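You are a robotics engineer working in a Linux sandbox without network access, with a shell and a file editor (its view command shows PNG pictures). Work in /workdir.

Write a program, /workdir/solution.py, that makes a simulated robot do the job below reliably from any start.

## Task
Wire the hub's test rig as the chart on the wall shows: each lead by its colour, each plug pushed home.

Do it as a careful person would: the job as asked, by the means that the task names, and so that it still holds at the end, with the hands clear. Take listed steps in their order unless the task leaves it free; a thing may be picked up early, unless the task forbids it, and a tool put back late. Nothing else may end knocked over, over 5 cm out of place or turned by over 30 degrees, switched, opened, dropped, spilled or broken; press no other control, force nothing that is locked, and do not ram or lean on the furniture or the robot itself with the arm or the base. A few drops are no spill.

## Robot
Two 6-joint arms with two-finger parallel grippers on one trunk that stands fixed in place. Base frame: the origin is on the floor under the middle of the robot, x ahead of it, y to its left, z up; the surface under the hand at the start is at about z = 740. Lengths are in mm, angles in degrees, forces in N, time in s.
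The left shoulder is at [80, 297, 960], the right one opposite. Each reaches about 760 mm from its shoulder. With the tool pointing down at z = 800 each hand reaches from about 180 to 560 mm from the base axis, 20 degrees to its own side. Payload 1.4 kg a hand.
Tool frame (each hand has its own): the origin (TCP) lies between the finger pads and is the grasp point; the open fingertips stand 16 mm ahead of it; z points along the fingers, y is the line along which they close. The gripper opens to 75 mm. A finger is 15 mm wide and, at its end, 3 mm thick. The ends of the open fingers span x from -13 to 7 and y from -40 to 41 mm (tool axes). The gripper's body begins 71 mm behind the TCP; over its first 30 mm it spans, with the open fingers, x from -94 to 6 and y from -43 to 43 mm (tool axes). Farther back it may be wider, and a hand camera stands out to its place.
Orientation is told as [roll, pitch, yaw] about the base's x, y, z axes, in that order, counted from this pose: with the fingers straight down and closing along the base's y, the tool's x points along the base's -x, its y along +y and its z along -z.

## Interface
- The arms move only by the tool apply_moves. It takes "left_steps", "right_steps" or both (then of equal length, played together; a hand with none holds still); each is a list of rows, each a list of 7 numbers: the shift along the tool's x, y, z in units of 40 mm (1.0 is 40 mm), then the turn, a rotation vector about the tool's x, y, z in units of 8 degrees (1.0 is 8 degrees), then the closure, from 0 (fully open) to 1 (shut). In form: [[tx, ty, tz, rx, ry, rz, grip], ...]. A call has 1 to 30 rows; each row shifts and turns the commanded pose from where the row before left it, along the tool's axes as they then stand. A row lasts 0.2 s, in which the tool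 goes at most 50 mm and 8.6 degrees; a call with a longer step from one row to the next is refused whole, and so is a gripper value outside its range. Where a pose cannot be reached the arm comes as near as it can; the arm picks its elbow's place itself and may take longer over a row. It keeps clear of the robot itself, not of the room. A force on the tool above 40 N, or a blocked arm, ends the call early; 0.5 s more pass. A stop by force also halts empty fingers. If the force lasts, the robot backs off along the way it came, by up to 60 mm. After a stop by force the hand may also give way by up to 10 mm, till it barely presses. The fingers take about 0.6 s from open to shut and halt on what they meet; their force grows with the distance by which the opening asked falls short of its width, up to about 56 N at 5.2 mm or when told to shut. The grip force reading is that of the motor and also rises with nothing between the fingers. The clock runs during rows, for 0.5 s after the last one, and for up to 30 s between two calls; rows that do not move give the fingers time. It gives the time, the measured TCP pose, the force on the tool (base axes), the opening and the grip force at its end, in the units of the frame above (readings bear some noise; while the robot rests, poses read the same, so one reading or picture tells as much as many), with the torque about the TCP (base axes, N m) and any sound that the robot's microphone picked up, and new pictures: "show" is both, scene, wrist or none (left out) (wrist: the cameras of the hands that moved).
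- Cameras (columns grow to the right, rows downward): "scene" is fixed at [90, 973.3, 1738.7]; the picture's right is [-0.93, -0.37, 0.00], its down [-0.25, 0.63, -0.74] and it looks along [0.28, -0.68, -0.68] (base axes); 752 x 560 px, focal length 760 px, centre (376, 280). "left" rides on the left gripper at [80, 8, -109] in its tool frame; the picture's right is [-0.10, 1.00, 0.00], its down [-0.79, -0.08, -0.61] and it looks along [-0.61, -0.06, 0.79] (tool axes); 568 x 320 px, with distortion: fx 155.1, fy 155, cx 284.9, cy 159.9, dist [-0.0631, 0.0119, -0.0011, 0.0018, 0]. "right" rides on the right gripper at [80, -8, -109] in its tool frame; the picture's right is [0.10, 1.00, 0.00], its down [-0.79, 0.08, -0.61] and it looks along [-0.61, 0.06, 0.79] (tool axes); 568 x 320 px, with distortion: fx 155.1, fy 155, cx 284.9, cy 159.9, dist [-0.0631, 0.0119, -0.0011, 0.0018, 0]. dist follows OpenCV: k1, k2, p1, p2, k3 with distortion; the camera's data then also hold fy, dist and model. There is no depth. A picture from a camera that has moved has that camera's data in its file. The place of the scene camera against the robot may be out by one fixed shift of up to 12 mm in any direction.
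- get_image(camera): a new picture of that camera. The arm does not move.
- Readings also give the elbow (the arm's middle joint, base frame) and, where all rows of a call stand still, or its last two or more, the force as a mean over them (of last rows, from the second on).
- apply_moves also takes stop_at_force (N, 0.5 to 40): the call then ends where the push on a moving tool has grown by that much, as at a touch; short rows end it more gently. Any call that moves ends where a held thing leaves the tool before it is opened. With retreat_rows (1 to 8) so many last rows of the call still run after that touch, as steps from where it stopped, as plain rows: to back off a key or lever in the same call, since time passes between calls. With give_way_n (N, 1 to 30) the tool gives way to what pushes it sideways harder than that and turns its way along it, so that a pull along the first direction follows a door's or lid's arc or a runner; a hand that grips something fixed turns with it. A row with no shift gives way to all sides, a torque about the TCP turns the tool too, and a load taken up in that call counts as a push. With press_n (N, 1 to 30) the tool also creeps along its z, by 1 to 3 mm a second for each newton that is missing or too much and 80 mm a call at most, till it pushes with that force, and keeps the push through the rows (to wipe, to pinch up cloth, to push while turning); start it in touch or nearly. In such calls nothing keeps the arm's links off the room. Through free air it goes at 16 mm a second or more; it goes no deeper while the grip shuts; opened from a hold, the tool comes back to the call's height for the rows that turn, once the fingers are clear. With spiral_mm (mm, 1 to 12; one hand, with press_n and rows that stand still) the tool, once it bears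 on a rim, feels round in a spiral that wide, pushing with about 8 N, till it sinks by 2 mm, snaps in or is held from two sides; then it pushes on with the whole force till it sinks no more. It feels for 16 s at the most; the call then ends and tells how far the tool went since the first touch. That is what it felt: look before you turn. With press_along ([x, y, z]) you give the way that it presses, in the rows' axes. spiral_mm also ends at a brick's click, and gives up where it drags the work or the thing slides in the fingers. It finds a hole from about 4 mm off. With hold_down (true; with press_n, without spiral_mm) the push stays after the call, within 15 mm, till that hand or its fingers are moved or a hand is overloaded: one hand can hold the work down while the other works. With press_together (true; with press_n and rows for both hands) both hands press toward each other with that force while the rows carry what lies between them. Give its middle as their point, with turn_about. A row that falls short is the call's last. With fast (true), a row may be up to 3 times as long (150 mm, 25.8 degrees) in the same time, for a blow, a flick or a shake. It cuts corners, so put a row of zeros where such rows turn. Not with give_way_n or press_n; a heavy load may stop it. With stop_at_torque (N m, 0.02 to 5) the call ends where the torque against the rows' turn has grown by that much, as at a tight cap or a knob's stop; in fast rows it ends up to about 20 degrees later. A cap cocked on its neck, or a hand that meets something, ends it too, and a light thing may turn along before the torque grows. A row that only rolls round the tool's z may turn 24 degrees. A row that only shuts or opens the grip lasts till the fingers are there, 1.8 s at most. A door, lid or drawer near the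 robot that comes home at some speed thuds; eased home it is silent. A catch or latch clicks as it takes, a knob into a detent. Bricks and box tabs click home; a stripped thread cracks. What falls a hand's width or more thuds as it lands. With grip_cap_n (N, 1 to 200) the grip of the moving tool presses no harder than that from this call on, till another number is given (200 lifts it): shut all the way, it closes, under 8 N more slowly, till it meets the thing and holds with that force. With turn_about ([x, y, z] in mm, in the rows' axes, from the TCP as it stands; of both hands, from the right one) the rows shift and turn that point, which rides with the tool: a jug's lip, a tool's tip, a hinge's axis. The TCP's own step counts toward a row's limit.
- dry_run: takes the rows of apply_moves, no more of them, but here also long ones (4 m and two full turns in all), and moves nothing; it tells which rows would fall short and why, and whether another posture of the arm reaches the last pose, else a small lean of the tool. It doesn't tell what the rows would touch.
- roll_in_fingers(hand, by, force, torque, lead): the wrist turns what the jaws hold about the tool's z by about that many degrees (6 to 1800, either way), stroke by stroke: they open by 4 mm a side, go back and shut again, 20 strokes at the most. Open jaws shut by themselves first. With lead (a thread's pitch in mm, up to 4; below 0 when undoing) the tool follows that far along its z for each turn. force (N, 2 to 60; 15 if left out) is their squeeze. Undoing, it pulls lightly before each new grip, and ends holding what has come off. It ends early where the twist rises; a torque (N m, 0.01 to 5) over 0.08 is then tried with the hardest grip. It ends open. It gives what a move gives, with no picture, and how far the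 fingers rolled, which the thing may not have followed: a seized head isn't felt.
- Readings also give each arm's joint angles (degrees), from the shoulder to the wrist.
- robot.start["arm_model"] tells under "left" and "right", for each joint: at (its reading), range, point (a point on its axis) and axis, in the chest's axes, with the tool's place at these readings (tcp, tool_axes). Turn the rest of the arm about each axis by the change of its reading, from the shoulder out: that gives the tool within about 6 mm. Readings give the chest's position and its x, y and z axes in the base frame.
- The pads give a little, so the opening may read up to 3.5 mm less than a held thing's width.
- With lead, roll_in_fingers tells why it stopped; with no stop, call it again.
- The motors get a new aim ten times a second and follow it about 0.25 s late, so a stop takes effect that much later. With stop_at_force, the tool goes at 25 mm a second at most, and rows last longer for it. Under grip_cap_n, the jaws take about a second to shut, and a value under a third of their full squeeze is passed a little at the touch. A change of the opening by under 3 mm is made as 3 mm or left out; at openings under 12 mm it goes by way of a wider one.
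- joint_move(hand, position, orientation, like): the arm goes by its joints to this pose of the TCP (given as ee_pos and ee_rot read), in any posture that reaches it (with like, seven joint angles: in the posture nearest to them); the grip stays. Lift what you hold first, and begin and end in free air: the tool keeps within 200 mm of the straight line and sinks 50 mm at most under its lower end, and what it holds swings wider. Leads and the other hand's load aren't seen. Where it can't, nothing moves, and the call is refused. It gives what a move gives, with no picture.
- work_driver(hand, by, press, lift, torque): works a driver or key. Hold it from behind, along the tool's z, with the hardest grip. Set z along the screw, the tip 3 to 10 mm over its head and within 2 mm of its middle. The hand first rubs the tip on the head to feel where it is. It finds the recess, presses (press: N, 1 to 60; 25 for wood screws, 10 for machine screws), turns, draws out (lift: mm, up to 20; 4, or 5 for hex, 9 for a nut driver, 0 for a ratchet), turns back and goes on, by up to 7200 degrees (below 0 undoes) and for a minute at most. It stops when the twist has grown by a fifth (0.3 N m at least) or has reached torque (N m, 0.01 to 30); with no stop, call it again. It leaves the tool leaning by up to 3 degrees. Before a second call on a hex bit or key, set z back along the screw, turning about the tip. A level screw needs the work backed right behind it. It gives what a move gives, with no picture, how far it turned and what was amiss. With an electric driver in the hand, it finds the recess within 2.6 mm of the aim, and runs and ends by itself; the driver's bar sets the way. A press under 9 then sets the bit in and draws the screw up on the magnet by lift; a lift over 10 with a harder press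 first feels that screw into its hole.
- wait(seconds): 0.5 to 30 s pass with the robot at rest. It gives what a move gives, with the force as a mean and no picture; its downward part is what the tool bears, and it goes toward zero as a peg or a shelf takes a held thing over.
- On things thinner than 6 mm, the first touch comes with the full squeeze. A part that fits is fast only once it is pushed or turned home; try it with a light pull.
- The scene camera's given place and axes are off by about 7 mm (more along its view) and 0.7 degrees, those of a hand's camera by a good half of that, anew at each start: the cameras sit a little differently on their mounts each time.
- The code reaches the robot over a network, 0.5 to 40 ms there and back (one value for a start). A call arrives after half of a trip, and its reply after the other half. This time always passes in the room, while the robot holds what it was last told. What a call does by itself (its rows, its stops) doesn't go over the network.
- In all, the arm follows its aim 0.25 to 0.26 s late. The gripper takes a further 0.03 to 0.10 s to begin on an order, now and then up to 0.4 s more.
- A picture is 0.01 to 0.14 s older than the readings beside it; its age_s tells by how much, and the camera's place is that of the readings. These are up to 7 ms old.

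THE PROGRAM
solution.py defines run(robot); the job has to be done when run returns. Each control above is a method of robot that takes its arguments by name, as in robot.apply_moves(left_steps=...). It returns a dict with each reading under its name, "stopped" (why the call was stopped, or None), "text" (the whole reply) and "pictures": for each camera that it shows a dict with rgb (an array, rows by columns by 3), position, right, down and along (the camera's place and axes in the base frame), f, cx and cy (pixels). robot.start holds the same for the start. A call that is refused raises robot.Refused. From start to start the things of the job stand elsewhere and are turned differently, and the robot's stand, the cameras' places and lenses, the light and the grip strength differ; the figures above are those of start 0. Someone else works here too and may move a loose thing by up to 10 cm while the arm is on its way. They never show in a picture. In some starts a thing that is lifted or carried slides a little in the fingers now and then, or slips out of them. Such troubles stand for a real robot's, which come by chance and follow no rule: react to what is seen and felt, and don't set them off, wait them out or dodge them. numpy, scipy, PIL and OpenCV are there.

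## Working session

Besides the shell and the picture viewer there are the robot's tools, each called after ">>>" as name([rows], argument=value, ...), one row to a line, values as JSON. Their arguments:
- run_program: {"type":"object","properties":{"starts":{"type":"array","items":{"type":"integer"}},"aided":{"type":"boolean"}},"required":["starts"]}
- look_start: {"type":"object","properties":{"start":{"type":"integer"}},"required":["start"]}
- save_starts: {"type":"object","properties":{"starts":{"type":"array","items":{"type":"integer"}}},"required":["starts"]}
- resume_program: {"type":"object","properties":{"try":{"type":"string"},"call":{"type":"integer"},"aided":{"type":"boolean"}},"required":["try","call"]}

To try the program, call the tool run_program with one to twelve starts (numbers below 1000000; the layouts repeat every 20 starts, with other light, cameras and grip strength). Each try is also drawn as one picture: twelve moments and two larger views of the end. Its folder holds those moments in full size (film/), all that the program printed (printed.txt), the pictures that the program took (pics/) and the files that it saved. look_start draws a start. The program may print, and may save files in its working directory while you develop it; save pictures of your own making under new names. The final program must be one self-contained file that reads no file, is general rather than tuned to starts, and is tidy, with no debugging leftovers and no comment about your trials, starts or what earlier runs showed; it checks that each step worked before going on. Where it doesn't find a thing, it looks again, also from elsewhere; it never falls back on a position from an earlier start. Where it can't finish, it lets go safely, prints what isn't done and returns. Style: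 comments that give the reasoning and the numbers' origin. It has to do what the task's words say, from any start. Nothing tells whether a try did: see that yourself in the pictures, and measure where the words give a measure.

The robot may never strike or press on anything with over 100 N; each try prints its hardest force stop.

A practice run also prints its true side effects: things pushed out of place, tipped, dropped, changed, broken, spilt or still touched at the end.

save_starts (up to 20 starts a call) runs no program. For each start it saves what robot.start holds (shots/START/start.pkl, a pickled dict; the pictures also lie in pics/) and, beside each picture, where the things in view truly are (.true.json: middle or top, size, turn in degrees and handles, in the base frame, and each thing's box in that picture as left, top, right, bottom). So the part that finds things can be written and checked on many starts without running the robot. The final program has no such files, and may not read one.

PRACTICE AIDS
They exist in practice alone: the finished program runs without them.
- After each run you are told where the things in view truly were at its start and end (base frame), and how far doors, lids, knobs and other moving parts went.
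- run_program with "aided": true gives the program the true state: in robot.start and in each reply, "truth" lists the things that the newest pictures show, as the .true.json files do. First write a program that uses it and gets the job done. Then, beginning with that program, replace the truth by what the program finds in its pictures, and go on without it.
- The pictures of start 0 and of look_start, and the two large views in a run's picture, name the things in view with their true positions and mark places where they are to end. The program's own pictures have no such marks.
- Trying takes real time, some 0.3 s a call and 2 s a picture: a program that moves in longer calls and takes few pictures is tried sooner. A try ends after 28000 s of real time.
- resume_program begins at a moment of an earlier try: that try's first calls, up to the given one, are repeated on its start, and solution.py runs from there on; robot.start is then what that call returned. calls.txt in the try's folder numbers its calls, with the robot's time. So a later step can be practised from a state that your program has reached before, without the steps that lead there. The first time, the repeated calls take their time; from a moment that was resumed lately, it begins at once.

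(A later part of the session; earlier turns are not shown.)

```bash
cd /workdir; cat src/20_rig.py src/30_arm.py
```

```text
# ------------------------------------------------------------------- the rig
# The rig's make: five boxes screwed to one plate, their fronts flush and all
# sockets in one row. The numbers were measured from close pictures (good to
# 0.2 mm); "s" is the distance to the right of the first socket, so y = -s.

BENCH = -47.4   # the bench top lies this far under the row of sockets
WALL = 157.0    # and the chart this far behind the fronts

SOCKETS = {     # name: (s, the kind of plug that it takes)
    "network LAN": (0, "network"), "computer LAN": (60, "network"),
    "computer 12 V": (96, "round"), "computer USB": (132, "wide"),
    "supply 12 V": (196, "round"), "supply 5 V": (236, "round"),
    "hub 5 V": (302, "round"), "hub HOST": (332, "narrow"),
    "hub 1": (362, "wide"), "hub 2": (392, "wide"), "hub 3": (422, "wide"), "hub 4": (452, "wide"),
    "tester A": (533, "narrow"), "tester B": (569, "narrow"),
    "tester C": (605, "narrow"), "tester D": (641, "narrow"),
}
# Each lead's sockets as the chart shows them, the left one first. The leads are done in this order: a wide
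# span draws its cord close to the rig, which leaves the most room for the leads that wait behind it.
CHART = {
    "red": ("hub 1", "tester C"), "green": ("hub 2", "tester A"),
    "purple": ("hub 4", "tester B"), "blue": ("hub 3", "tester D"),
    "orange": ("network LAN", "computer LAN"), "grey": ("computer USB", "hub HOST"),
    "white": ("supply 5 V", "hub 5 V"), "black": ("computer 12 V", "supply 12 V"),
}
MOUTHS = {"network": (13.2, 9.4), "round": (6.2, 6.2), "wide": (13.0, 5.4), "narrow": (9.2, 3.4)}
FRONTS = [      # left, right, bottom, top, grey of the paint, grey of the print
    (-22, 24, -43, 38, 180, 35), (41, 152, -43, 49, 46, 200), (172, 260, -43, 78, 85, 205),
    (283.5, 470, -15, 39, 118, 35), (503, 669, -43, 79, 60, 205),
]
DISPLAYS = [(180.2, 254.0, 34.1, 57.9), (520.0, 653.5, 34.1, 57.9)]
LABELS = [      # text, middle (s, z), width, height
    ("NETWORK", 0.23, 31.46, 39.6, 5.7), ("LAN", 0.58, 17.61, 23.8, 8.6),
    ("TEST COMPUTER", 96.87, 41.47, 97.4, 8.4), ("LAN", 60.37, 17.63, 23.9, 8.7),
    ("12 V", 96.34, 17.84, 25.1, 8.7), ("USB", 131.98, 17.78, 24.3, 8.8),
    ("POWER SUPPLY", 217.45, 71.51, 78.0, 7.1), ("12 V", 196.28, 17.69, 25.1, 8.7),
    ("5 V", 236.11, 17.61, 23.3, 11.0), ("DESK HUB", 376.93, 31.52, 67.0, 9.3),
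    ("5 V", 302.0, 17.64, 23.4, 10.9), ("HOST", 332.1, 17.64, 25.2, 6.5),
    ("1", 360.79, 17.6, 5.3, 10.9), ("2", 391.49, 17.71, 7.9, 10.9),
    ("3", 421.54, 17.67, 7.7, 10.9), ("4", 451.59, 17.53, 9.1, 11.1),
    ("LOAD TESTER", 586.41, 71.49, 90.3, 9.5), ("A", 532.5, 17.42, 10.9, 11.2),
    ("B", 568.62, 17.67, 9.6, 10.9), ("C", 604.49, 17.71, 10.0, 11.0), ("D", 640.58, 17.66, 9.6, 10.8),
]
STRIP = (-70.0, 720.0, -60.0, 120.0)   # the part of the front plane that is looked at


def draw_front():
    """The rig's front as a grey drawing, 4 pixels to the mm."""
    image = np.full((int(4 * (STRIP[3] - STRIP[2])), int(4 * (STRIP[1] - STRIP[0]))), 120, np.float32)
    s = STRIP[0] + (np.arange(image.shape[1]) + 0.5) / 4
    z = STRIP[3] - (np.arange(image.shape[0]) + 0.5) / 4

    def paint(cover, grey):
        image[:] += np.clip(cover, 0, 1) * (grey - image)

    def box(left, right, bottom, top):
        across = np.clip(4 * np.minimum(s - left, right - s) + 0.5, 0, 1)
        return np.outer(np.clip(4 * np.minimum(z - bottom, top - z) + 0.5, 0, 1), across)

    for *edges, grey, _ in FRONTS:
        paint(box(*edges), grey)
    for left, right, bottom, top in DISPLAYS:
        paint(box(left - 1, right + 1, bottom - 1, top + 1), 35)
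        paint(box(left, right, bottom, top), 133)
    for at, kind in SOCKETS.values():
        for rim, grey in ((0.9, 105), (0, 35)):
            w, h = np.array(MOUTHS[kind]) / 2 + rim
            disc = 4 * (w - np.hypot(s - at, z[:, None])) + 0.5
            paint(disc if kind == "round" else box(at - w, at + w, -h, h), grey)
    font = ImageFont.load_default(100)
    for text, at, level, width, height in LABELS:
        sheet = Image.new("L", (1100, 160))
        ImageDraw.Draw(sheet).text((20, 10), text, 255, font, stroke_width=3)
        word = np.asarray(sheet.crop(sheet.getbbox()), np.float32) / 255
        u = ((s - at) / width + 0.5) * word.shape[1] + 9.5
        v = ((level - z) / height + 0.5) * word.shape[0] + 9.5
        cover = View.sample(blur(np.pad(word, 10), 2), np.stack(np.meshgrid(u, v), -1))
        paint(cover, next(f[5] for f in FRONTS if f[0] < at < f[1]))
    return image


def landmarks():
    """Small patches of the front (left, right, bottom, top) that fix a camera well."""
    patches = []
    for _, at, level, width, height in LABELS:
        pieces = max(1, round(width / 30))
        cuts = at + np.linspace(-1, 1, pieces + 1) * (width / 2 + (4 if width < 12 else 1.5))
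        patches += [(a, b, level - height / 2 - 2, level + height / 2 + 2) for a, b in zip(cuts, cuts[1:])]
    for left, right, bottom, top in DISPLAYS:
        patches += [(left - 4, left + 12, bottom - 4, top + 4), (right - 12, right + 4, bottom - 4, top + 4)]
    return patches


class RigFinder:
    """Finds where a camera is from the print on the rig's front.

    The picture is redrawn as the front would look from straight ahead if the
    camera's guessed pose were right. Where patches of the drawing turn up in
    it tells how the pose has to be corrected; this is done from coarse to fine.
    """

    def __init__(self):
        self.drawing = draw_front()
        self.scaled = {}
        self.fine = landmarks()
        self.coarse = [(-22, 24, -10, 38), (41, 152, -10, 49), (172, 260, -10, 78), (283, 365, -15, 39),
                       (345, 410, -15, 39), (385, 470, -15, 39), (503, 590, -10, 79), (582, 669, -10, 79)]

    def _scale(self, mm):
        if mm not in self.scaled:
            s = np.arange(STRIP[0], STRIP[1], mm)
            z = np.arange(STRIP[3], STRIP[2], -mm)
            S, Z = np.meshgrid(s, z)
            pixels = np.stack([4 * (S - STRIP[0]) - 0.5, 4 * (STRIP[3] - Z) - 0.5], -1)
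            self.scaled[mm] = np.stack([0 * S, -S, Z], -1), View.sample(blur(self.drawing, 4 * mm), pixels)
        return self.scaled[mm]

    def matches(self, view, patches, mm, reach, least):
        """For each patch that is found: its place on the rig, its pixel and its likeness."""
        plane, drawing = self._scale(mm)
        pixels = view.project(plane)
        seen = view.inside(pixels)
        strip = view.sample(view.grey, pixels)
        places, found, likeness = [], [], []
        pad = int(reach / mm)
        for left, right, bottom, top in patches:
            u0, u1 = int((left - STRIP[0]) / mm), int((right - STRIP[0]) / mm) + 2
            v0, v1 = int((STRIP[3] - top) / mm), int((STRIP[3] - bottom) / mm) + 2
            a, b = max(u0 - pad, 0), max(v0 - pad, 0)
            if not seen[b:v1 + pad, a:u1 + pad].any():
                continue
            score = cv2.matchTemplate(strip[b:v1 + pad, a:u1 + pad], drawing[v0:v1, u0:u1], cv2.TM_CCOEFF_NORMED)
            _, best, _, (i, j) = cv2.minMaxLoc(score)
            if best < least or not (0 < i < score.shape[1] - 1 and 0 < j < score.shape[0] - 1):
                continue
            if not seen[b + j:b + j + v1 - v0, a + i:a + i + u1 - u0].all():
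                continue
            across, down = peak(score[j, i - 1:i + 2]), peak(score[j - 1:j + 2, i])
            middle = plane[(v0 + v1) // 2, (u0 + u1) // 2]
            places.append(middle)
            found.append(middle - mm * np.array([0, a + i + across - u0, b + j + down - v0]))
            likeness.append(best)
        return np.reshape(places, (-1, 3)), view.project(np.reshape(found, (-1, 3))), np.array(likeness)

    def locate(self, view, doubt):
        """Correct view.T, whose error (a nudge) has the covariance `doubt`.

        Returns the information matrix of what was seen, or None, with view.T
        left as it was, if too few landmarks agree.
        """
        guess = view.T
        whiten = np.linalg.inv(np.linalg.cholesky(doubt))
        stages = [(self.fine, 1.0, 8, 0.6, 1.0), (self.fine, 0.6, 3, 0.7, 0.2)]
        if np.trace(doubt[:3, :3]) > 6 ** 2:
            stages = [(self.coarse, 2.0, 50, 0.5, 3.0), (self.coarse, 2.0, 20, 0.5, 2.0)] + stages[:1] + stages
        for patches, mm, reach, least, noise in stages:
            places, pixels, _ = self.matches(view, patches, mm, reach, least)
            if len(places) < 2:
                view.T = guess
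                return None
            start = view.T

            def misfit(x):
                error = (view.project(places, start @ nudge(x)) - pixels) / noise
                error /= (1 + (error ** 2).sum(1, keepdims=True) / 4) ** 0.35   # lets wrong matches count little
                return np.r_[error.ravel(), whiten @ nudge_of(inverse(guess) @ start @ nudge(x))]

            fit = least_squares(misfit, np.zeros(6), x_scale=[1, 1, 1, 0.2, 0.2, 0.2], method="lm")
            view.T = start @ nudge(fit.x)
        agree = np.linalg.norm(view.project(places) - pixels, axis=1) < 0.5
        view.landmarks = int(agree.sum())
        if agree.sum() < 6 or agree.mean() < 0.6:
            view.T = guess
            return None
        seen = fit.jac[:-6][np.repeat(agree, 2)]
        return seen.T @ seen

    def mouth_likeness(self, view, socket):
        """How well a picture shows this socket's empty mouth (1 at best), or None where it is out of sight."""
        s, kind = SOCKETS[socket]
        plane, drawing = self._scale(0.6)
        w, h = np.array(MOUTHS[kind]) / 2 + 3.5
        u0, u1 = int((s - w - STRIP[0]) / 0.6), int((s + w - STRIP[0]) / 0.6) + 2
        v0, v1 = int((STRIP[3] - h) / 0.6), int((STRIP[3] + h) / 0.6) + 2
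        pixels = view.project(plane[v0 - 1:v1 + 1, u0 - 1:u1 + 1])
        if not view.inside(pixels).all() or view.sample(hand_mask(view), pixels).max() > 0.1:
            return None
        return cv2.matchTemplate(view.sample(view.grey, pixels), drawing[v0:v1, u0:u1], cv2.TM_CCOEFF_NORMED).max()

    def discover(self, view, camera):
        """Find the rig in a picture whose camera has the pose `camera` over the floor. Returns the rig's pose or None.

        The hub, the one large yellow thing with that print, gives the first guess.
        """
        hue, colour, light = cv2.split(cv2.cvtColor(blur(view.rgb, 1).astype(np.uint8), cv2.COLOR_RGB2HSV))
        yellow = (hue > 16) & (hue < 32) & (colour > 140) & (light > 70)
        _, _, stats, middles = cv2.connectedComponentsWithStats(yellow.astype(np.uint8))
        for blob in 1 + np.argsort(-stats[1:, cv2.CC_STAT_AREA])[:4]:
            view.T = camera
            hub = view.on_level(middles[blob], BENCH_HEIGHT - BENCH + 22)[0]
            for farther in (0, -30, 30, -60, 60):
                rig = shift(*(hub + [farther - 12, 377, -22]))
                view.T = inverse(rig) @ camera
                if self.locate(view, np.diag([25, 25, 25, 3, 3, 3]) ** 2) is not None and view.landmarks >= 9:
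                    return camera @ inverse(view.T)
        return None


def peak(three):
    """Where a parabola through three neighbouring values peaks."""
    return 0.5 * (three[0] - three[2]) / min(three[0] - 2 * three[1] + three[2], -1e-9)


BENCH_HEIGHT = 740.0   # over the floor, as the robot's description gives it


# ------------------------------------------------------------------ the arms

JOINTS = [0, 1, 3, 4, 5, 6]   # of the seven angles that are told, the third is a dummy

# A finger's cross sections in the tool frame, measured from its outline in the
# hand cameras: z, x of its far edge, x of its near edge, thickness at each.
FINGER = [(16, -7.2, 6.2, 2.5, 3.1), (-13, -27.3, 7.6, 4.0, 7.4), (-35, -40.1, 7.6, 8.0, 16.5),
          (-71, -94.0, 7.6, 10.0, 30.0)]


def finger_pieces(gap, sections=3):
    """Both fingers as convex pieces of eight corners each."""
    pieces = []
    for side in (1, -1):
        rings = [[(far, side * (gap / 2 + 0.7), z), (near, side * (gap / 2 + 0.7), z),
                  (near, side * (gap / 2 + thick), z), (far, side * (gap / 2 + thin), z)]
                 for z, far, near, thin, thick in FINGER[:sections]]
        pieces += [np.array(a + b) for a, b in zip(rings, rings[1:])]
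    return pieces


def finger_outline(view, gap, mount):
    """Points on the fingers' outline (tool frame) and its outward direction in the picture."""
    points, outward = [], []
    for piece in finger_pieces(gap):
        pixels = view.project(piece, mount)
        hull = cv2.convexHull(pixels.astype(np.float32), returnPoints=False)[:, 0]
        for a, b in zip(hull, np.roll(hull, -1)):
            if piece[a, 2] != piece[b, 2] or piece[a, 2] == FINGER[0][0]:   # no cut between two pieces
                along = pixels[b] - pixels[a]
                count = max(1, int(np.linalg.norm(along) / 3))
                points += [piece[a] + (piece[b] - piece[a]) * (k + 0.5) / count for k in range(count)]
                outward += [np.array([along[1], -along[0]]) / np.linalg.norm(along)] * count
    return np.array(points), np.array(outward)


class Chain:
    """An arm's kinematics as the motors see it, in the base frame."""

    def __init__(self, start, side):
        model = start["arm_model"][side]
        chest = pose(np.array(start["chest axes"], float).T, start["chest position"])
        self.zero = np.array(model["at"])[JOINTS]
        self.limits = np.array(model["range"])[JOINTS]
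        self.points = carry(chest, np.array(model["point"])[JOINTS])
        axes = np.array(model["axis"])[JOINTS] @ chest[:3, :3].T
        self.axes = axes / np.linalg.norm(axes, axis=1, keepdims=True)
        self.tool = chest @ pose(Rotation.from_matrix(np.array(model["tool_axes"]).T).as_matrix(), model["tcp"])

    def forward(self, q):
        """The tool's pose, and its Jacobian in mm and degrees for each degree."""
        T, axes, points = np.eye(4), [], []
        for axis, point, angle in zip(self.axes, self.points, q - self.zero):
            axes.append(T[:3, :3] @ axis)
            points.append(carry(T, point))
            R = turn(axis * angle)
            T = T @ pose(R, point - R @ point)
        T = T @ self.tool
        return T, np.vstack([np.radians(np.cross(axes, T[:3, 3] - np.array(points))).T, np.transpose(axes)])

    def solve(self, goal, q):
        """Joint angles near q that put the tool at goal, or None."""
        q = np.array(q, float)
        for _ in range(40):
            T, J = self.forward(q)
            error = np.r_[goal[:3, 3] - T[:3, 3], turn_of(goal[:3, :3] @ T[:3, :3].T)]
            if np.abs(error).max() < 0.01:
                return q
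            step = np.linalg.lstsq(J, error, rcond=None)[0]
            q += step / max(1, np.abs(step).max() / 15)
        return None


class Arm:
    """One arm with its hand camera. Poses going in and out are true poses in the rig frame.

    The motors' readings are off by some degrees, so a Kalman filter keeps
    estimating 18 numbers from each picture of the rig: the joints' offsets,
    the camera's seat on the hand and the rig's place before the robot.
    """

    # How far a joint's command must lead it before it moves (measured on slow sweeps).
    LAG = np.array([0.3, 0.85, 0.45, 0.7, 0.4, 0.4])
    # The joints are springs: 80 and, in the wrist, 10 N m to the radian (from force readings against their lag).
    STIFFNESS = np.array([80e3, 80e3, 80e3, 10e3, 10e3, 10e3])
    WRIST_PITCH = np.eye(6)[3]

    def __init__(self, robot, side, finder, rig):
        self.robot, self.side, self.finder = robot, side, finder
        self.chain = Chain(robot.start, side)
        self.reading = robot.start
        self.command = self.told()
        self.opening = 75.0
        self.heard = ""
        self.rows = []
        self.bound_for = self.angles()
        self.seat = inverse(self.told()) @ View(robot.start["pictures"][side]).told
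        self.rig = rig
        self.state = np.zeros(18)
        self.doubt = np.diag(np.r_[1, 1, 1, 3, 1, 4, 4, 4, 4, 0.4, 0.4, 0.4, 15, 15, 8, 0.3, 0.3, 1] ** 2)
        self.last_look = self.angles()

    # --- where the hand is

    def told(self):
        return pose(euler(*self.reading[self.side + "_ee_rot"]) @ FINGERS_DOWN, self.reading[self.side + "_ee_pos"])

    def angles(self):
        """The motors' angles; the pose is told more finely than they are."""
        coarse = np.array(self.reading[self.side + "_joint angles"])[JOINTS]
        fine = self.chain.solve(self.told(), coarse)
        return coarse if fine is None else fine

    def tool(self, q=None, state=None):
        q = self.angles() if q is None else q
        state = self.state if state is None else state
        return inverse(self.rig @ nudge(state[12:])) @ self.chain.forward(q + state[:6])[0]

    def mount(self, state=None):
        return self.seat @ nudge((self.state if state is None else state)[6:12])

    def rig_pose(self):
        return self.rig @ nudge(self.state[12:])

    def angles_for(self, goal, near=None):
        near = self.chain.zero * [0, 1, 1, 1, 1, 0] if near is None else near
        q = self.chain.solve(self.rig_pose() @ goal, near + self.state[:6])
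        return None if q is None else q - self.state[:6]

    def reaches(self, *goals):
        """Whether the arm takes all these poses with room to spare, in its joints and from the robot's stand."""
        for goal in goals:
            # Dry runs show the stand to bar the camera within 190 and the fingers within 230 mm.
            places = carry(self.rig_pose() @ goal, [self.seat[:3, 3], (0, 0, 0)])
            if np.any((places[:, 0] < (197, 237)) & (places[:, 2] < 880)):
                return False
            q = self.angles_for(goal)
            if q is None or np.any(q < self.chain.limits[:, 0] + [5, 5, 30, 5, 5, 5]):   # nor with a straight elbow
                return False
            if np.any(q > self.chain.limits[:, 1] - 5):
                return False
        return True

    def rates(self, q, point):
        """How a point of the tool moves with each joint, in mm to the degree."""
        here = carry(self.tool(q), point)
        return np.transpose([(carry(self.tool(q + 0.01 * e), point) - here) / 0.01 for e in np.eye(6)])

    def lead(self, q, point, force):
        """How far each joint's command must lead it to press with this force at a point of the tool."""
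        return np.degrees(np.degrees(self.rates(q, point).T @ np.array(force, float)) / self.STIFFNESS)

    def gap(self):
        return self.reading[self.side + "_opening"]

    def force(self):
        return np.array(self.reading.get(self.side + "_mean force", self.reading[self.side + "_wrist_force"]))

    def look(self, tag=''):
        """End the moves, take a picture and learn from it. Its `fixed` tells whether the rig was seen."""
        self.go()
        view = View(self.robot.get_image(camera=self.side)["pictures"][self.side])
        q = self.angles()
        # Play and sag in the joints change with every move, the more the longer it is.
        wander = 0.1 + 0.008 * np.minimum(np.abs(q - self.last_look), 30)
        self.doubt[:6, :6] += np.diag(wander ** 2)
        self.last_look = q
        for _ in range(2):
            guess = self.tool(q) @ self.mount()
            H = np.transpose([nudge_of(inverse(guess) @ self.tool(q, x) @ self.mount(x)) / 0.01
                              for x in self.state + 0.01 * np.eye(18)])
            expected = H @ self.doubt @ H.T
            view.T = guess
            information = self.finder.locate(view, expected)
            view.fixed = information is not None
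            if not view.fixed:
                break
            correction = nudge_of(inverse(guess) @ view.T)
            linear = np.abs(correction[3:]).max() < 1   # a longer step has to be taken again from where it ends
            self.learn(H, correction, information if linear else np.zeros((6, 6)))
            if linear:
                break
        view.tool = view.T @ inverse(self.mount())
        view.gap = self.gap()
        note(self, view, tag)   #DBG
        return view

    def learn(self, H, correction, information):
        """Kalman update: a fit with this information has moved H @ state by `correction`."""
        expected = H @ self.doubt @ H.T
        gain = self.doubt @ H.T @ np.linalg.inv(expected)
        self.state = self.state + gain @ correction
        doubt = self.doubt - gain @ (expected - np.linalg.inv(np.linalg.inv(expected) + information)) @ gain.T
        self.doubt = (doubt + doubt.T) / 2

    def find_fingers(self, groups):
        """Learn the camera's seat from the fingers' outline. Each group holds views with one opening.

        The fingers are darker than nearly all that passes behind them, so the
        brightest value of each pixel leaves them alone on a light ground.
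        """
        view = groups[0][0]
        images = [blur(np.max([v.grey for v in group], 0), 0.7) for group in groups]
        gaps = [group[0].gap for group in groups]
        H = np.eye(18)[6:12]
        whiten = np.linalg.inv(np.linalg.cholesky(H @ self.doubt @ H.T))
        start = self.mount()

        def contrast(offset):
            total = 0.0
            for image, (points, outward) in zip(images, outlines):
                pixels = view.project(points, start @ nudge(offset))[None]
                total += (view.sample(image, pixels + 1.5 * outward) - view.sample(image, pixels - 1.5 * outward)).sum()
            return total

        outlines = [finger_outline(view, gap, start) for gap in gaps]
        grid = np.arange(-12.0, 12.1, 1.5)
        x = max((np.array([a, b, c, 0, 0, 0]) for a in grid for b in grid for c in (-7, 0, 7)), key=contrast)
        for reach in (4, 3, 2, 2):
            steps = np.arange(-reach, reach + 0.01, 0.25)
            edges = []
            for image, gap in zip(images, gaps):
                points, outward = finger_outline(view, gap, start @ nudge(x))
                pixels = view.project(points, start @ nudge(x))
                profile = view.sample(image, pixels[:, None] + outward[:, None] * steps[:, None])
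                rise = np.gradient(cv2.GaussianBlur(profile, (9, 1), 2), axis=1)
                edges.append((points, outward, pixels + outward * steps[rise.argmax(1), None]))
            points, outward, pixels = (np.concatenate(part) for part in zip(*edges))

            def misfit(x):
                return np.r_[((view.project(points, start @ nudge(x)) - pixels) * outward).sum(1) / 0.5, whiten @ x]

            fit = least_squares(misfit, x, loss="soft_l1")
            x = fit.x
        if np.median(np.abs(fit.fun[:-6])) > 1:
            return False
        self.learn(H, x, fit.jac[:-6].T @ fit.jac[:-6])
        return True

    # --- moving: rows are gathered, and played by go() or look()

    def send(self, posture, step=45.0):
        """Add rows, of at most `step` mm and 8 degrees, that take the motors' command to this posture."""
        goal = self.chain.forward(posture)[0]
        way, spin = goal[:3, 3] - self.command[:3, 3], turn_of(inverse(self.command) @ goal)
        count = int(max(1, np.ceil(np.linalg.norm(way) / step), np.ceil(np.linalg.norm(spin) / 8)))
        for k in range(count):
            axes = self.command[:3, :3] @ turn(spin * k / count)
            self.rows.append([*(axes.T @ way / count / 40), *(spin / count / 8), 1 - self.opening / 75])
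        self.command = goal

    def pause(self, rows=1):
        self.rows += [[0.0] * 6 + [1 - self.opening / 75]] * rows

    def grip(self, opening):
        self.opening = opening
        self.pause(2)

    def move(self, *goals, step=45.0):
        """Go through these poses, leading each joint by its lag."""
        for goal in goals:
            q, aim = self.bound_for, self.angles_for(goal)
            if aim is None:
                continue
            aim = np.clip(aim, *(self.chain.limits + [4, -4]).T)
            if abs(aim[5] - q[5]) > 90:   # the shorter way round might run into the wrist's stop
                halfway = pose(self.tool((q + aim) / 2)[:3, :3], (self.tool(q)[:3, 3] + goal[:3, 3]) / 2)
                between = self.angles_for(halfway, (q + aim) / 2)
                self.send((q + aim) / 2 if between is None else between, step)
            self.send(aim + self.LAG * np.clip((aim - q) / 0.3, -1, 1), step)
            self.bound_for = aim

    def travel(self, goal, height=32.0, step=45.0):
        """Go to a pose by way of a height that clears the plugs and their cords."""
        ends = (self.tool(self.bound_for), goal)
        self.move(*[shift(z=height - T[2, 3]) @ T for T in ends if T[2, 3] < height - 8], goal, step=step)

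    def go(self, **options):
        """Play the rows. Returns whether all of them ran."""
        rows, self.rows = np.array(self.rows).tolist(), []
        whole = True
        while rows and whole:
            self.reading = self.robot.apply_moves(**{self.side + "_steps": rows[:30]}, **options)
            self.heard += self.reading.get("heard", "")
            rows = rows[30:]
            whole = not self.reading["stopped"] and "out of reach" not in self.reading["text"]
        if not whole:
            log("halt", self.side, odd(self.reading))   #DBG
            self.regain()
        self.bound_for = self.angles()
        return whole

    def regain(self):
        """After a halt the commanded pose is unknown; a joint move to where the tool stands sets it anew."""
        self.command = self.told()
        try:
            self.reading = self.robot.joint_move(hand=self.side, position=self.reading[self.side + "_ee_pos"],
                                                 orientation=self.reading[self.side + "_ee_rot"],
                                                 like=self.reading[self.side + "_joint angles"])
        except self.robot.Refused as refusal:
            print("The %s arm goes on from its measured pose: %s" % (self.side, refusal))

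    def commanded(self):
        q = self.chain.solve(self.command, self.angles())
        return self.angles() if q is None else q

    def strain(self):
        """How far the command leads the wrist's joints beyond their friction, as it must against a taut cord."""
        lead = self.commanded() - self.angles()
        return (lead - np.clip(lead, -self.LAG, self.LAG)) * [0, 0, 0, 1, 1, 1]
```

```bash
cd /workdir; cat src/40_plugs.py
```

```text
# ----------------------------------------------------------------- the plugs
# A plug's frame has its origin in the middle of the shoulder where the metal
# tip leaves the body, x towards the tip and z up as the plug lies.


class Plug:
    """One make of plug: body and tip as (length, width, height), and the cone that takes the cord."""

    def __init__(self, body, tip, cone, round_=False):
        self.body, self.tip, self.cone, self.round = body, tip, cone, round_
        length, wide, narrow = cone
        self.parts = [prism(0, tip[0], tip[1:], tip[1:], round_),
                      prism(-body[0], 0, body[1:], body[1:], round_),
                      prism(-body[0] - length, -body[0], (narrow, narrow), (wide, wide), True)]


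def prism(back, front, back_size, front_size, round_):
    """The faces of a box or cone along x, as quadrilaterals with their outward normals."""
    if round_:
        angles = np.arange(10) * np.pi / 5
        ring = 0.51 * np.c_[np.cos(angles), np.sin(angles)]
    else:
        ring = 0.5 * np.array([(1, 1), (-1, 1), (-1, -1), (1, -1)])
    n = len(ring)
    a, b = np.c_[np.full(n, back), ring * back_size], np.c_[np.full(n, front), ring * front_size]
    faces = [(a[k], a[(k + 1) % n], b[(k + 1) % n], b[k]) for k in range(n)]
    for k in range(n // 2 - 1):
        corners = [k, k + 1, n - 2 - k, n - 1 - k]
        faces += [b[corners], a[corners[::-1]]]
    faces = np.array(faces)
    normals = np.cross(faces[:, 2] - faces[:, 0], faces[:, 3] - faces[:, 1])
    return faces, normals / np.linalg.norm(normals, axis=1, keepdims=True)


PLUGS = {
    "wide": Plug((25.5, 15.6, 7.6), (7.7, 12, 4.5), (12, 7.5, 4.2)),
    "narrow": Plug((25.5, 12.2, 6.3), (4.8, 8.3, 2.6), (12, 6.3, 4.2)),
    "round": Plug((25.7, 9.6, 9.6), (8, 4.6, 4.6), (12, 7.5, 4.2), True),
    "network": Plug((25.5, 13.7, 11.8), (10.4, 12.4, 7.2), (12, 7.5, 4.2)),
}
ON_SIDE = {kind: Plug(*[(length, height, width) for length, width, height in (plug.body, plug.tip)], plug.cone)
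           for kind, plug in PLUGS.items() if not plug.round}


def edge_ramps(corners, pixels):
    """For polygons (..., corner, 2), clockwise on the screen: how much of each pixel lies within each edge."""
    along = np.roll(corners, -1, axis=-2) - corners
    inward = np.stack([along[..., 1], -along[..., 0]], -1) / (np.linalg.norm(along, axis=-1, keepdims=True) + 1e-9)
    depth = inward.astype(np.float32) @ pixels.T - (inward * corners).sum(-1, keepdims=True).astype(np.float32)
    return np.clip(depth + 0.5, 0, 1)


class Patch:
    """The part of a picture round a plug, and how well a pose of the plug explains it.

    The plug is drawn as layers whose colours are left free (so light and
    reflections need not be known); the best colours follow by least squares.
    """

    def __init__(self, view, plug, T, margin=6):
        self.view = view
        outline = view.project(carry(T, np.concatenate([faces.reshape(-1, 3) for faces, _ in plug.parts])))
        self.low = np.maximum(np.floor(outline.min(0)).astype(int) - margin, 0)
        high = np.minimum(np.ceil(outline.max(0)).astype(int) + margin + 1, view.grey.shape[::-1])
        self.usable = bool(np.all(high - self.low > 2 * margin) and np.all(high - self.low < 200))
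        if not self.usable:
            return
        self.shape = tuple((high - self.low)[::-1])
        self.pixels = np.stack(np.meshgrid(*map(np.arange, self.shape[::-1])), -1).reshape(-1, 2).astype(np.float32)
        self.image = blur(view.rgb[self.low[1]:high[1], self.low[0]:high[0]], 0.5).reshape(-1, 3)
        self.fingers = np.zeros(len(self.pixels), np.float32)
        for piece in finger_pieces(view.gap, 4):
            hull = cv2.convexHull(view.project(carry(view.tool, piece)).astype(np.float32), clockwise=True)[:, 0]
            self.fingers = np.maximum(self.fingers, edge_ramps(hull - self.low, self.pixels).min(0))
        cover = 1 - self.layers(plug, T)[:, :, -1]
        distance = cv2.distanceTransform((cover < 0.5).astype(np.uint8), cv2.DIST_L2, 3).ravel()
        hidden = cv2.dilate(self.fingers.reshape(self.shape), np.ones((3, 3))).ravel()
        self.used = np.flatnonzero((distance <= margin) & (hidden < 0.5))
        self.usable = len(self.used) > 100
        self.weight = np.ones(len(self.used), np.float32)
        self.place = (self.pixels[self.used] - self.pixels[self.used].mean(0)) / 20 if self.usable else None

    def layers(self, plug, T):
        """Cover and shading of tip, body and cone, and what is left of the background."""
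        eye = carry(inverse(T), self.view.T[:3, 3])
        free = np.ones(len(self.pixels), np.float32)
        drawn = np.zeros((3, 4, len(self.pixels)), np.float32)
        order = (0, 1, 2) if eye[0] > 0 else (2, 1, 0) if eye[0] < -plug.body[0] else (1, 0, 2)
        for k in order:
            faces, normals = plug.parts[k]
            facing = ((eye - faces[:, 0]) * normals).sum(1) > 0
            ramps = edge_ramps(self.view.project(carry(T, faces[facing])) - self.low, self.pixels)
            cover = np.maximum(ramps[:, 0] + ramps[:, 2] - 1, 0) * np.maximum(ramps[:, 1] + ramps[:, 3] - 1, 0)
            drawn[k] = np.c_[np.ones(facing.sum()), normals[facing]].T.astype(np.float32) @ cover * free
            free = np.maximum(free - drawn[k, 0], 0)
        stack = np.vstack([drawn[0, [0, 2]], drawn[1], drawn[2, [0, 2, 3]], free])
        return blur(np.ascontiguousarray(stack.T).reshape(*self.shape, -1), 0.85)

    def basis(self, plug, T):
        layers = self.layers(plug, T)
        free = layers[:, :, -1]
        shade = [(free * blur(1 - free, sigma)).ravel()[self.used] for sigma in (2.0, 4.5)]   # its shadow
        layers = layers.reshape(len(self.pixels), -1)[self.used]
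        return np.c_[layers, layers[:, -1:] * self.place, np.transpose(shade)]

    def explain(self, plug, T):
        """Fit the colours for this pose and weigh the pixels anew. Returns the weighted error."""
        basis, image = self.basis(plug, T), self.image[self.used]
        for _ in range(2):
            weighted = basis * self.weight[:, None]
            self.solver = np.linalg.inv(weighted.T @ weighted + 0.03 * np.eye(basis.shape[1])) @ weighted.T
            self.colours = self.solver @ (image * self.weight[:, None])
            error = image - basis @ self.colours
            # Hue is far steadier than brightness, so each mix of the colours counts by its own scatter.
            felt = error * self.weight[:, None]
            self.scatter = felt.T @ felt / (self.weight ** 2).sum() + np.eye(3)
            self.whiten = np.linalg.inv(np.linalg.cholesky(4 * self.scatter)).T.astype(np.float32)
            self.weight = 1 / np.sqrt(1 + ((error @ self.whiten) ** 2).sum(1) / 3)
        self.weighted, self.model = weighted, basis @ self.colours
        return (error * self.weight[:, None] @ self.whiten).ravel()

    def change(self, plug, T):
        """How the drawing changes with another pose, beyond what other colours could do."""
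        delta = (self.basis(plug, T) @ self.colours - self.model) * self.weight[:, None]
        return ((delta - self.weighted @ (self.solver @ delta)) @ self.whiten).ravel()


def fit_plug(views, plug, T, belief, rounds=8):
    """The pose near T that explains the views best, and its covariance; belief(T) adds whitened misfits."""
    steps = np.diag([0.2, 0.2, 0.2, 0.5, 0.5, 0.5])
    for k in range(rounds):
        if k % 3 == 0:
            patches = [p for p in (Patch(view, plug, T, 8 if k == 0 else 6) for view in views) if p.usable]
        misfit = np.concatenate([p.explain(plug, T) / 2 for p in patches] + [-belief(T)])
        J = np.transpose([np.concatenate([p.change(plug, T @ nudge(d)) / 2 for p in patches]
                                         + [belief(T @ nudge(d)) - belief(T)]) / d.sum() for d in steps])
        doubt = np.linalg.inv(J.T @ J)
        step = doubt @ J.T @ misfit
        T = T @ nudge(1.3 * step)
        if np.abs(step / steps.diagonal()).max() < 0.1:
            break
    return T, doubt, patches


def near(guess, sigmas):
    return lambda T: nudge_of(inverse(guess) @ T) / np.array(sigmas, float)


def lying_at(plug, x, y, yaw):
    return pose(euler(yaw=yaw), (x, y, BENCH + plug.body[2] / 2))


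def fit_lying(views, plug, place):
    """How much of the views a plug leaves unexplained that lies flat near this place, and its best place."""
    start = lying_at(plug, *place)
    T, _, patches = fit_plug(views, plug, start, near(start, (10, 10, 0.1, 0.3, 0.3, 10)), 12)
    return np.mean([np.linalg.slogdet(p.scatter)[1] for p in patches] or [99]), place_of(T)
```

```bash
cd /workdir; cat src/45_bench.py
```

```text
# ------------------------------------------------- finding plugs on the bench

MAP_X, MAP_Y = np.arange(-4.0, -300, -1), np.arange(50.0, -745, -1)   # the bench as a map, 1 mm to the pixel


def hand_mask(view):
    """Which pixels the hand hides: the fingers, and all beyond them up to the gripper's body."""
    mask = np.zeros(view.grey.shape, np.uint8)
    body = np.array([(x, y, z) for x in (-94, 8) for y in (-52, 52) for z in (-69, -90)], float)
    for piece in finger_pieces(view.gap, 4) + [body]:
        cv2.fillConvexPoly(mask, cv2.convexHull(view.project(carry(view.tool, piece)).astype(np.int32)), 1)
    return cv2.dilate(mask, np.ones((7, 7))).astype(np.float32)


def from_above(view):
    """A picture laid on the map, as the logarithm of each colour over the bench's own, and a weight for each pixel.

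    Dividing by the bench takes out the light, the camera's colour cast and soft shadows.
    """
    X, Y = np.meshgrid(MAP_X, MAP_Y, indexing="ij")
    pixels = view.project(np.stack([X, Y, np.full_like(X, BENCH + 5)], -1))
    down, across = np.gradient(pixels, axis=0), np.gradient(pixels, axis=1)
    sharpness = np.abs(down[..., 0] * across[..., 1] - down[..., 1] * across[..., 0])
    seen = view.inside(pixels, 3) & (view.sample(hand_mask(view), pixels) < 0.1) & (sharpness > 0.05)
    if seen.sum() < 2000:
        return np.zeros((*X.shape, 3), np.float32), np.zeros(X.shape, np.float32)
    image = np.log(view.sample(view.rgb, pixels) + 4)
    small, bench = image[::3, ::3], np.median(image[seen], 0)
    for shade, tint in ((0.5, 0.08), (0.2, 0.05), (0.1, 0.04)):
        off = small - bench
        plain = (seen[::3, ::3] & (np.abs(off.mean(2)) < shade) & (off.std(2) < tint)).astype(np.float32)[..., None]
        bench = (blur(small * plain, 5) + 0.01 * bench) / (blur(plain, 5)[..., None] + 0.01)
    edge = np.minimum(cv2.distanceTransform(seen.astype(np.uint8), cv2.DIST_L2, 3) / 15, 1)
    return image - cv2.resize(bench, X.shape[::-1]), (edge ** 2 * np.minimum(sharpness, 1.5) ** 3).astype(np.float32)


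# The leads' colours as the map shows them (means over plug bodies).
COLOURS = {"orange": (0.21, -0.38, -1.27), "green": (-0.88, -0.08, -0.68), "red": (0.14, -1.0, -1.12),
           "purple": (-0.22, -0.70, 0.03), "blue": (-1.03, -0.44, 0.17)}


def ramp(value, none, full):
    return np.clip((value - none) / (full - none), 0, 1)


def colour_share(image, spread, colour):
    """For each pixel of a map, how much of it (0 to 1) a lead of this colour covers.

    `spread` is how far the three colours lay apart in the pictures. A cord
    that only one of them shows there fades in the map, but stays clear in that.
    """
    image = blur(image, 0.8)
    light, blueness = image.mean(2), image[..., 2] - image[..., 0]
    if colour in COLOURS:
        tint, wanted = (np.exp(c) / np.exp(c).mean(-1, keepdims=True) - 1 for c in (image, np.array(COLOURS[colour])))
        along = tint @ wanted / np.linalg.norm(wanted)
        likeness = along / (np.linalg.norm(tint, axis=2) + 1e-6)
        return ramp(along / np.linalg.norm(wanted), 0.15, 0.75) * ramp(likeness, 0.94, 0.975)
    neutral = ramp(image.std(2), 0.13, 0.07)
    if colour == "black":
        return ramp(light, -0.45, -1.0) * neutral
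    if colour == "white":   # brighter and a little warmer than the bench
        return ramp(light, -0.1, 0.15) * ramp(blueness, -0.01, -0.035) * neutral
    # Grey is as bright as the bench, and only 4 % bluer. So are the bench's edge and the rig's plate.
    neutral = cv2.erode(ramp(spread, 0.075, 0.05), np.ones((5, 5))) * (MAP_Y < 15) * (MAP_X[:, None] < -16)
    return ramp(blur(blueness, 1), 0.008, 0.032) * ramp(light, -0.9, -0.6) * neutral


# A "place" is how a thing lies on the bench: x, y and heading.

def place_of(T):
    return np.array([T[0, 3], T[1, 3], heading(T)])


def behind(place, distance):
    angle = np.radians(place[2])
    return place - distance * np.array([np.cos(angle), np.sin(angle), 0])


def grid(*axes):
    return np.array(list(itertools.product(*axes)), float)


def on_map(places, points):
    """For each place, the map's pixels of these points (x, y) of the thing."""
    x, y, angle = np.reshape(places, (-1, 3)).T[..., None]
    sin, cos = np.sin(np.radians(angle)), np.cos(np.radians(angle))
    along, across = np.transpose(points)
    return np.stack([MAP_Y[0] - y - sin * along - cos * across, MAP_X[0] - x - cos * along + sin * across], -1)


def mean_at(image, places, points):
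    return View.sample(image, on_map(places, points)).mean(1)


def outline_score(share, plug, places):
    """How plug-like (1 at best) the map is at each place."""
    length, half = plug.body[0], plug.body[1] / 2
    front, rear = np.linspace(-2, -length / 2, 4), np.linspace(-length / 2, 2 - length, 4)
    across, cone = np.linspace(-1, 1, 5), -length - np.arange(2, 18, 3)
    groups = [(grid(front, across * (half - 1.5)), True, 1.5), (grid(rear, across * (half - 1.5)), True, 1.5),
              (grid(cone, [-1, 1]), True, 1.5), (grid([4, 7, 10, 13], across * half), False, 1.5)]   # the metal tip
    for side in (1, -1):
        groups += [(grid(np.r_[front, rear], side * (half + np.array([4, 6]))), False, 0.7),
                   (grid(cone[1:4] - 1, side * np.array([6.5, 8])), False, 0.5)]
    return 1 - sum(weight * np.abs(coloured - mean_at(share, places, points)) for points, coloured, weight in groups) / 3


def spot_plugs(share, kinds):
    """Plug-like places on a map of one colour, best first, as (score, place)."""
    thick = blur(share, 4) * (MAP_X[:, None] > MAP_X[-25])
    peaks = np.argwhere((thick > 0.5) & (thick == cv2.dilate(thick, np.ones((9, 9)))))
    coarse = grid(np.arange(-10, 11, 2.5), np.arange(-10, 11, 2.5), np.arange(-180, 180, 10))
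    coarse[:, :2] += 12.5 * np.c_[np.cos(np.radians(coarse[:, 2])), np.sin(np.radians(coarse[:, 2]))]
    fine = grid(*[np.linspace(-1, 1, 7)] * 3) * [2, 2, 7]
    spots = []
    for i, j in sorted(peaks, key=lambda p: -thick[p[0], p[1]])[:30]:
        for kind in kinds:
            best = np.array([MAP_X[i], MAP_Y[j], 0])
            for offsets in (coarse, fine, fine / 2):
                scores = outline_score(share, PLUGS[kind], best + offsets)
                best = best + offsets[scores.argmax()]
            if behind(best, 45)[0] < -12:   # or its cord would run into the rig
                spots.append((scores.max(), best))
    kept = []
    for score, place in sorted(spots, key=lambda spot: -spot[0]):
        if all(apart(behind(place, 12.5), behind(other, 12.5)) > 10 for _, other in kept):
            kept.append((score, place))
    return kept


def apart(a, b):
    return np.hypot(a[0] - b[0], a[1] - b[1])


def trace(share, place):
    """The places of a plug's cord at 38, 44, 50... mm behind its shoulder, as far as the map shows it."""
    cord, bends = [behind(place, 38)], grid([0], [0], np.arange(-24, 25, 3))
    for k in range(17):
        shown = mean_at(share, cord[-1] + bends, grid([-5, -9, -13, -17], [0]))
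        if k > 3 and shown.max() < 0.2:
            break
        cord.append(behind(cord[-1] + bends[np.argmax(shown - np.abs(bends[:, 2]) / 120)], 6))
    return cord


class Bench:
    """Pictures blended into one map, each counting most where it is sharpest."""

    def __init__(self):
        self.total = np.zeros((len(MAP_X), len(MAP_Y), 4), np.float32)
        self.weight = np.zeros(self.total.shape[:2], np.float32)
        self.shares = {}

    def add(self, views):
        for view in views:
            image, weight = from_above(view)
            self.total += np.dstack([image, blur(image, 0.8).var(2)]) * weight[..., None]
            self.weight += weight
        self.shares = {}
        return self

    def share(self, colour):
        if colour not in self.shares:
            mean = self.total / (self.weight[..., None] + 1e-9)
            self.shares[colour] = colour_share(mean[..., :3], np.sqrt(mean[..., 3]), colour).astype(np.float32)
        return self.shares[colour]

    def clutter(self, plugs):
        """How much of each pixel leads cover, but for these plugs and their cords; unseen ones count as a third."""
        others = {colour: self.share(colour).copy() for colour in CHART}
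        for loose in plugs:
            for colour, share in others.items():
                half = 10 if colour == loose.colour else loose.plug.body[1] / 2 + 1
                body = on_map(loose.place, [(10, half), (10, -half), (-27, -half), (-40, -3), (-40, 3), (-27, half)])
                cv2.fillPoly(share, np.round(body).astype(np.int32), 0)
                cord = np.round(on_map(loose.cord, [(0, 0)])).astype(np.int32)
                cv2.polylines(share, [cord], False, 0, 11 if colour == loose.colour else 3)
        return np.where(self.weight < 1e-3, np.float32(0.3), np.max(list(others.values()), 0))


def bight(colour):
    """A map of how far (mm) each point lies within the bight that this lead makes once both its plugs are in.

    The cord starts 37 mm from the front and sinks 42 mm to the bench; the wider the span, the more pointed it lies.
    """
    (left, kind), (right, _) = (SOCKETS[name] for name in CHART[colour])
    half, cord = (right - left) / 2, 358 if kind == "wide" else 314   # the cords' lengths, measured on the maps
    across = np.abs(MAP_Y + left + half) / half
    depth = 37 + 0.95 * np.sqrt((cord / 2) ** 2 - half ** 2 - 42 ** 2) * (1 - across ** np.clip(200 / half, 1.7, 4))
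    inside = ((-MAP_X[:, None] < depth) & (across <= 1)).astype(np.uint8)
    return cv2.distanceTransform(inside, cv2.DIST_L2, 5) - cv2.distanceTransform(1 - inside, cv2.DIST_L2, 5)


def intrusion(bights, plug, places):
    """How far (mm) a plug at each place, or the fingers that take it, would reach into these bights."""
    beside = plug.body[1] / 2 + 12
    points = [(plug.tip[0], 0), (-13, beside), (-13, -beside), (-40, beside - 4), (-40, 4 - beside)]
    return View.sample(bights, on_map(places, points)).max(1)
```

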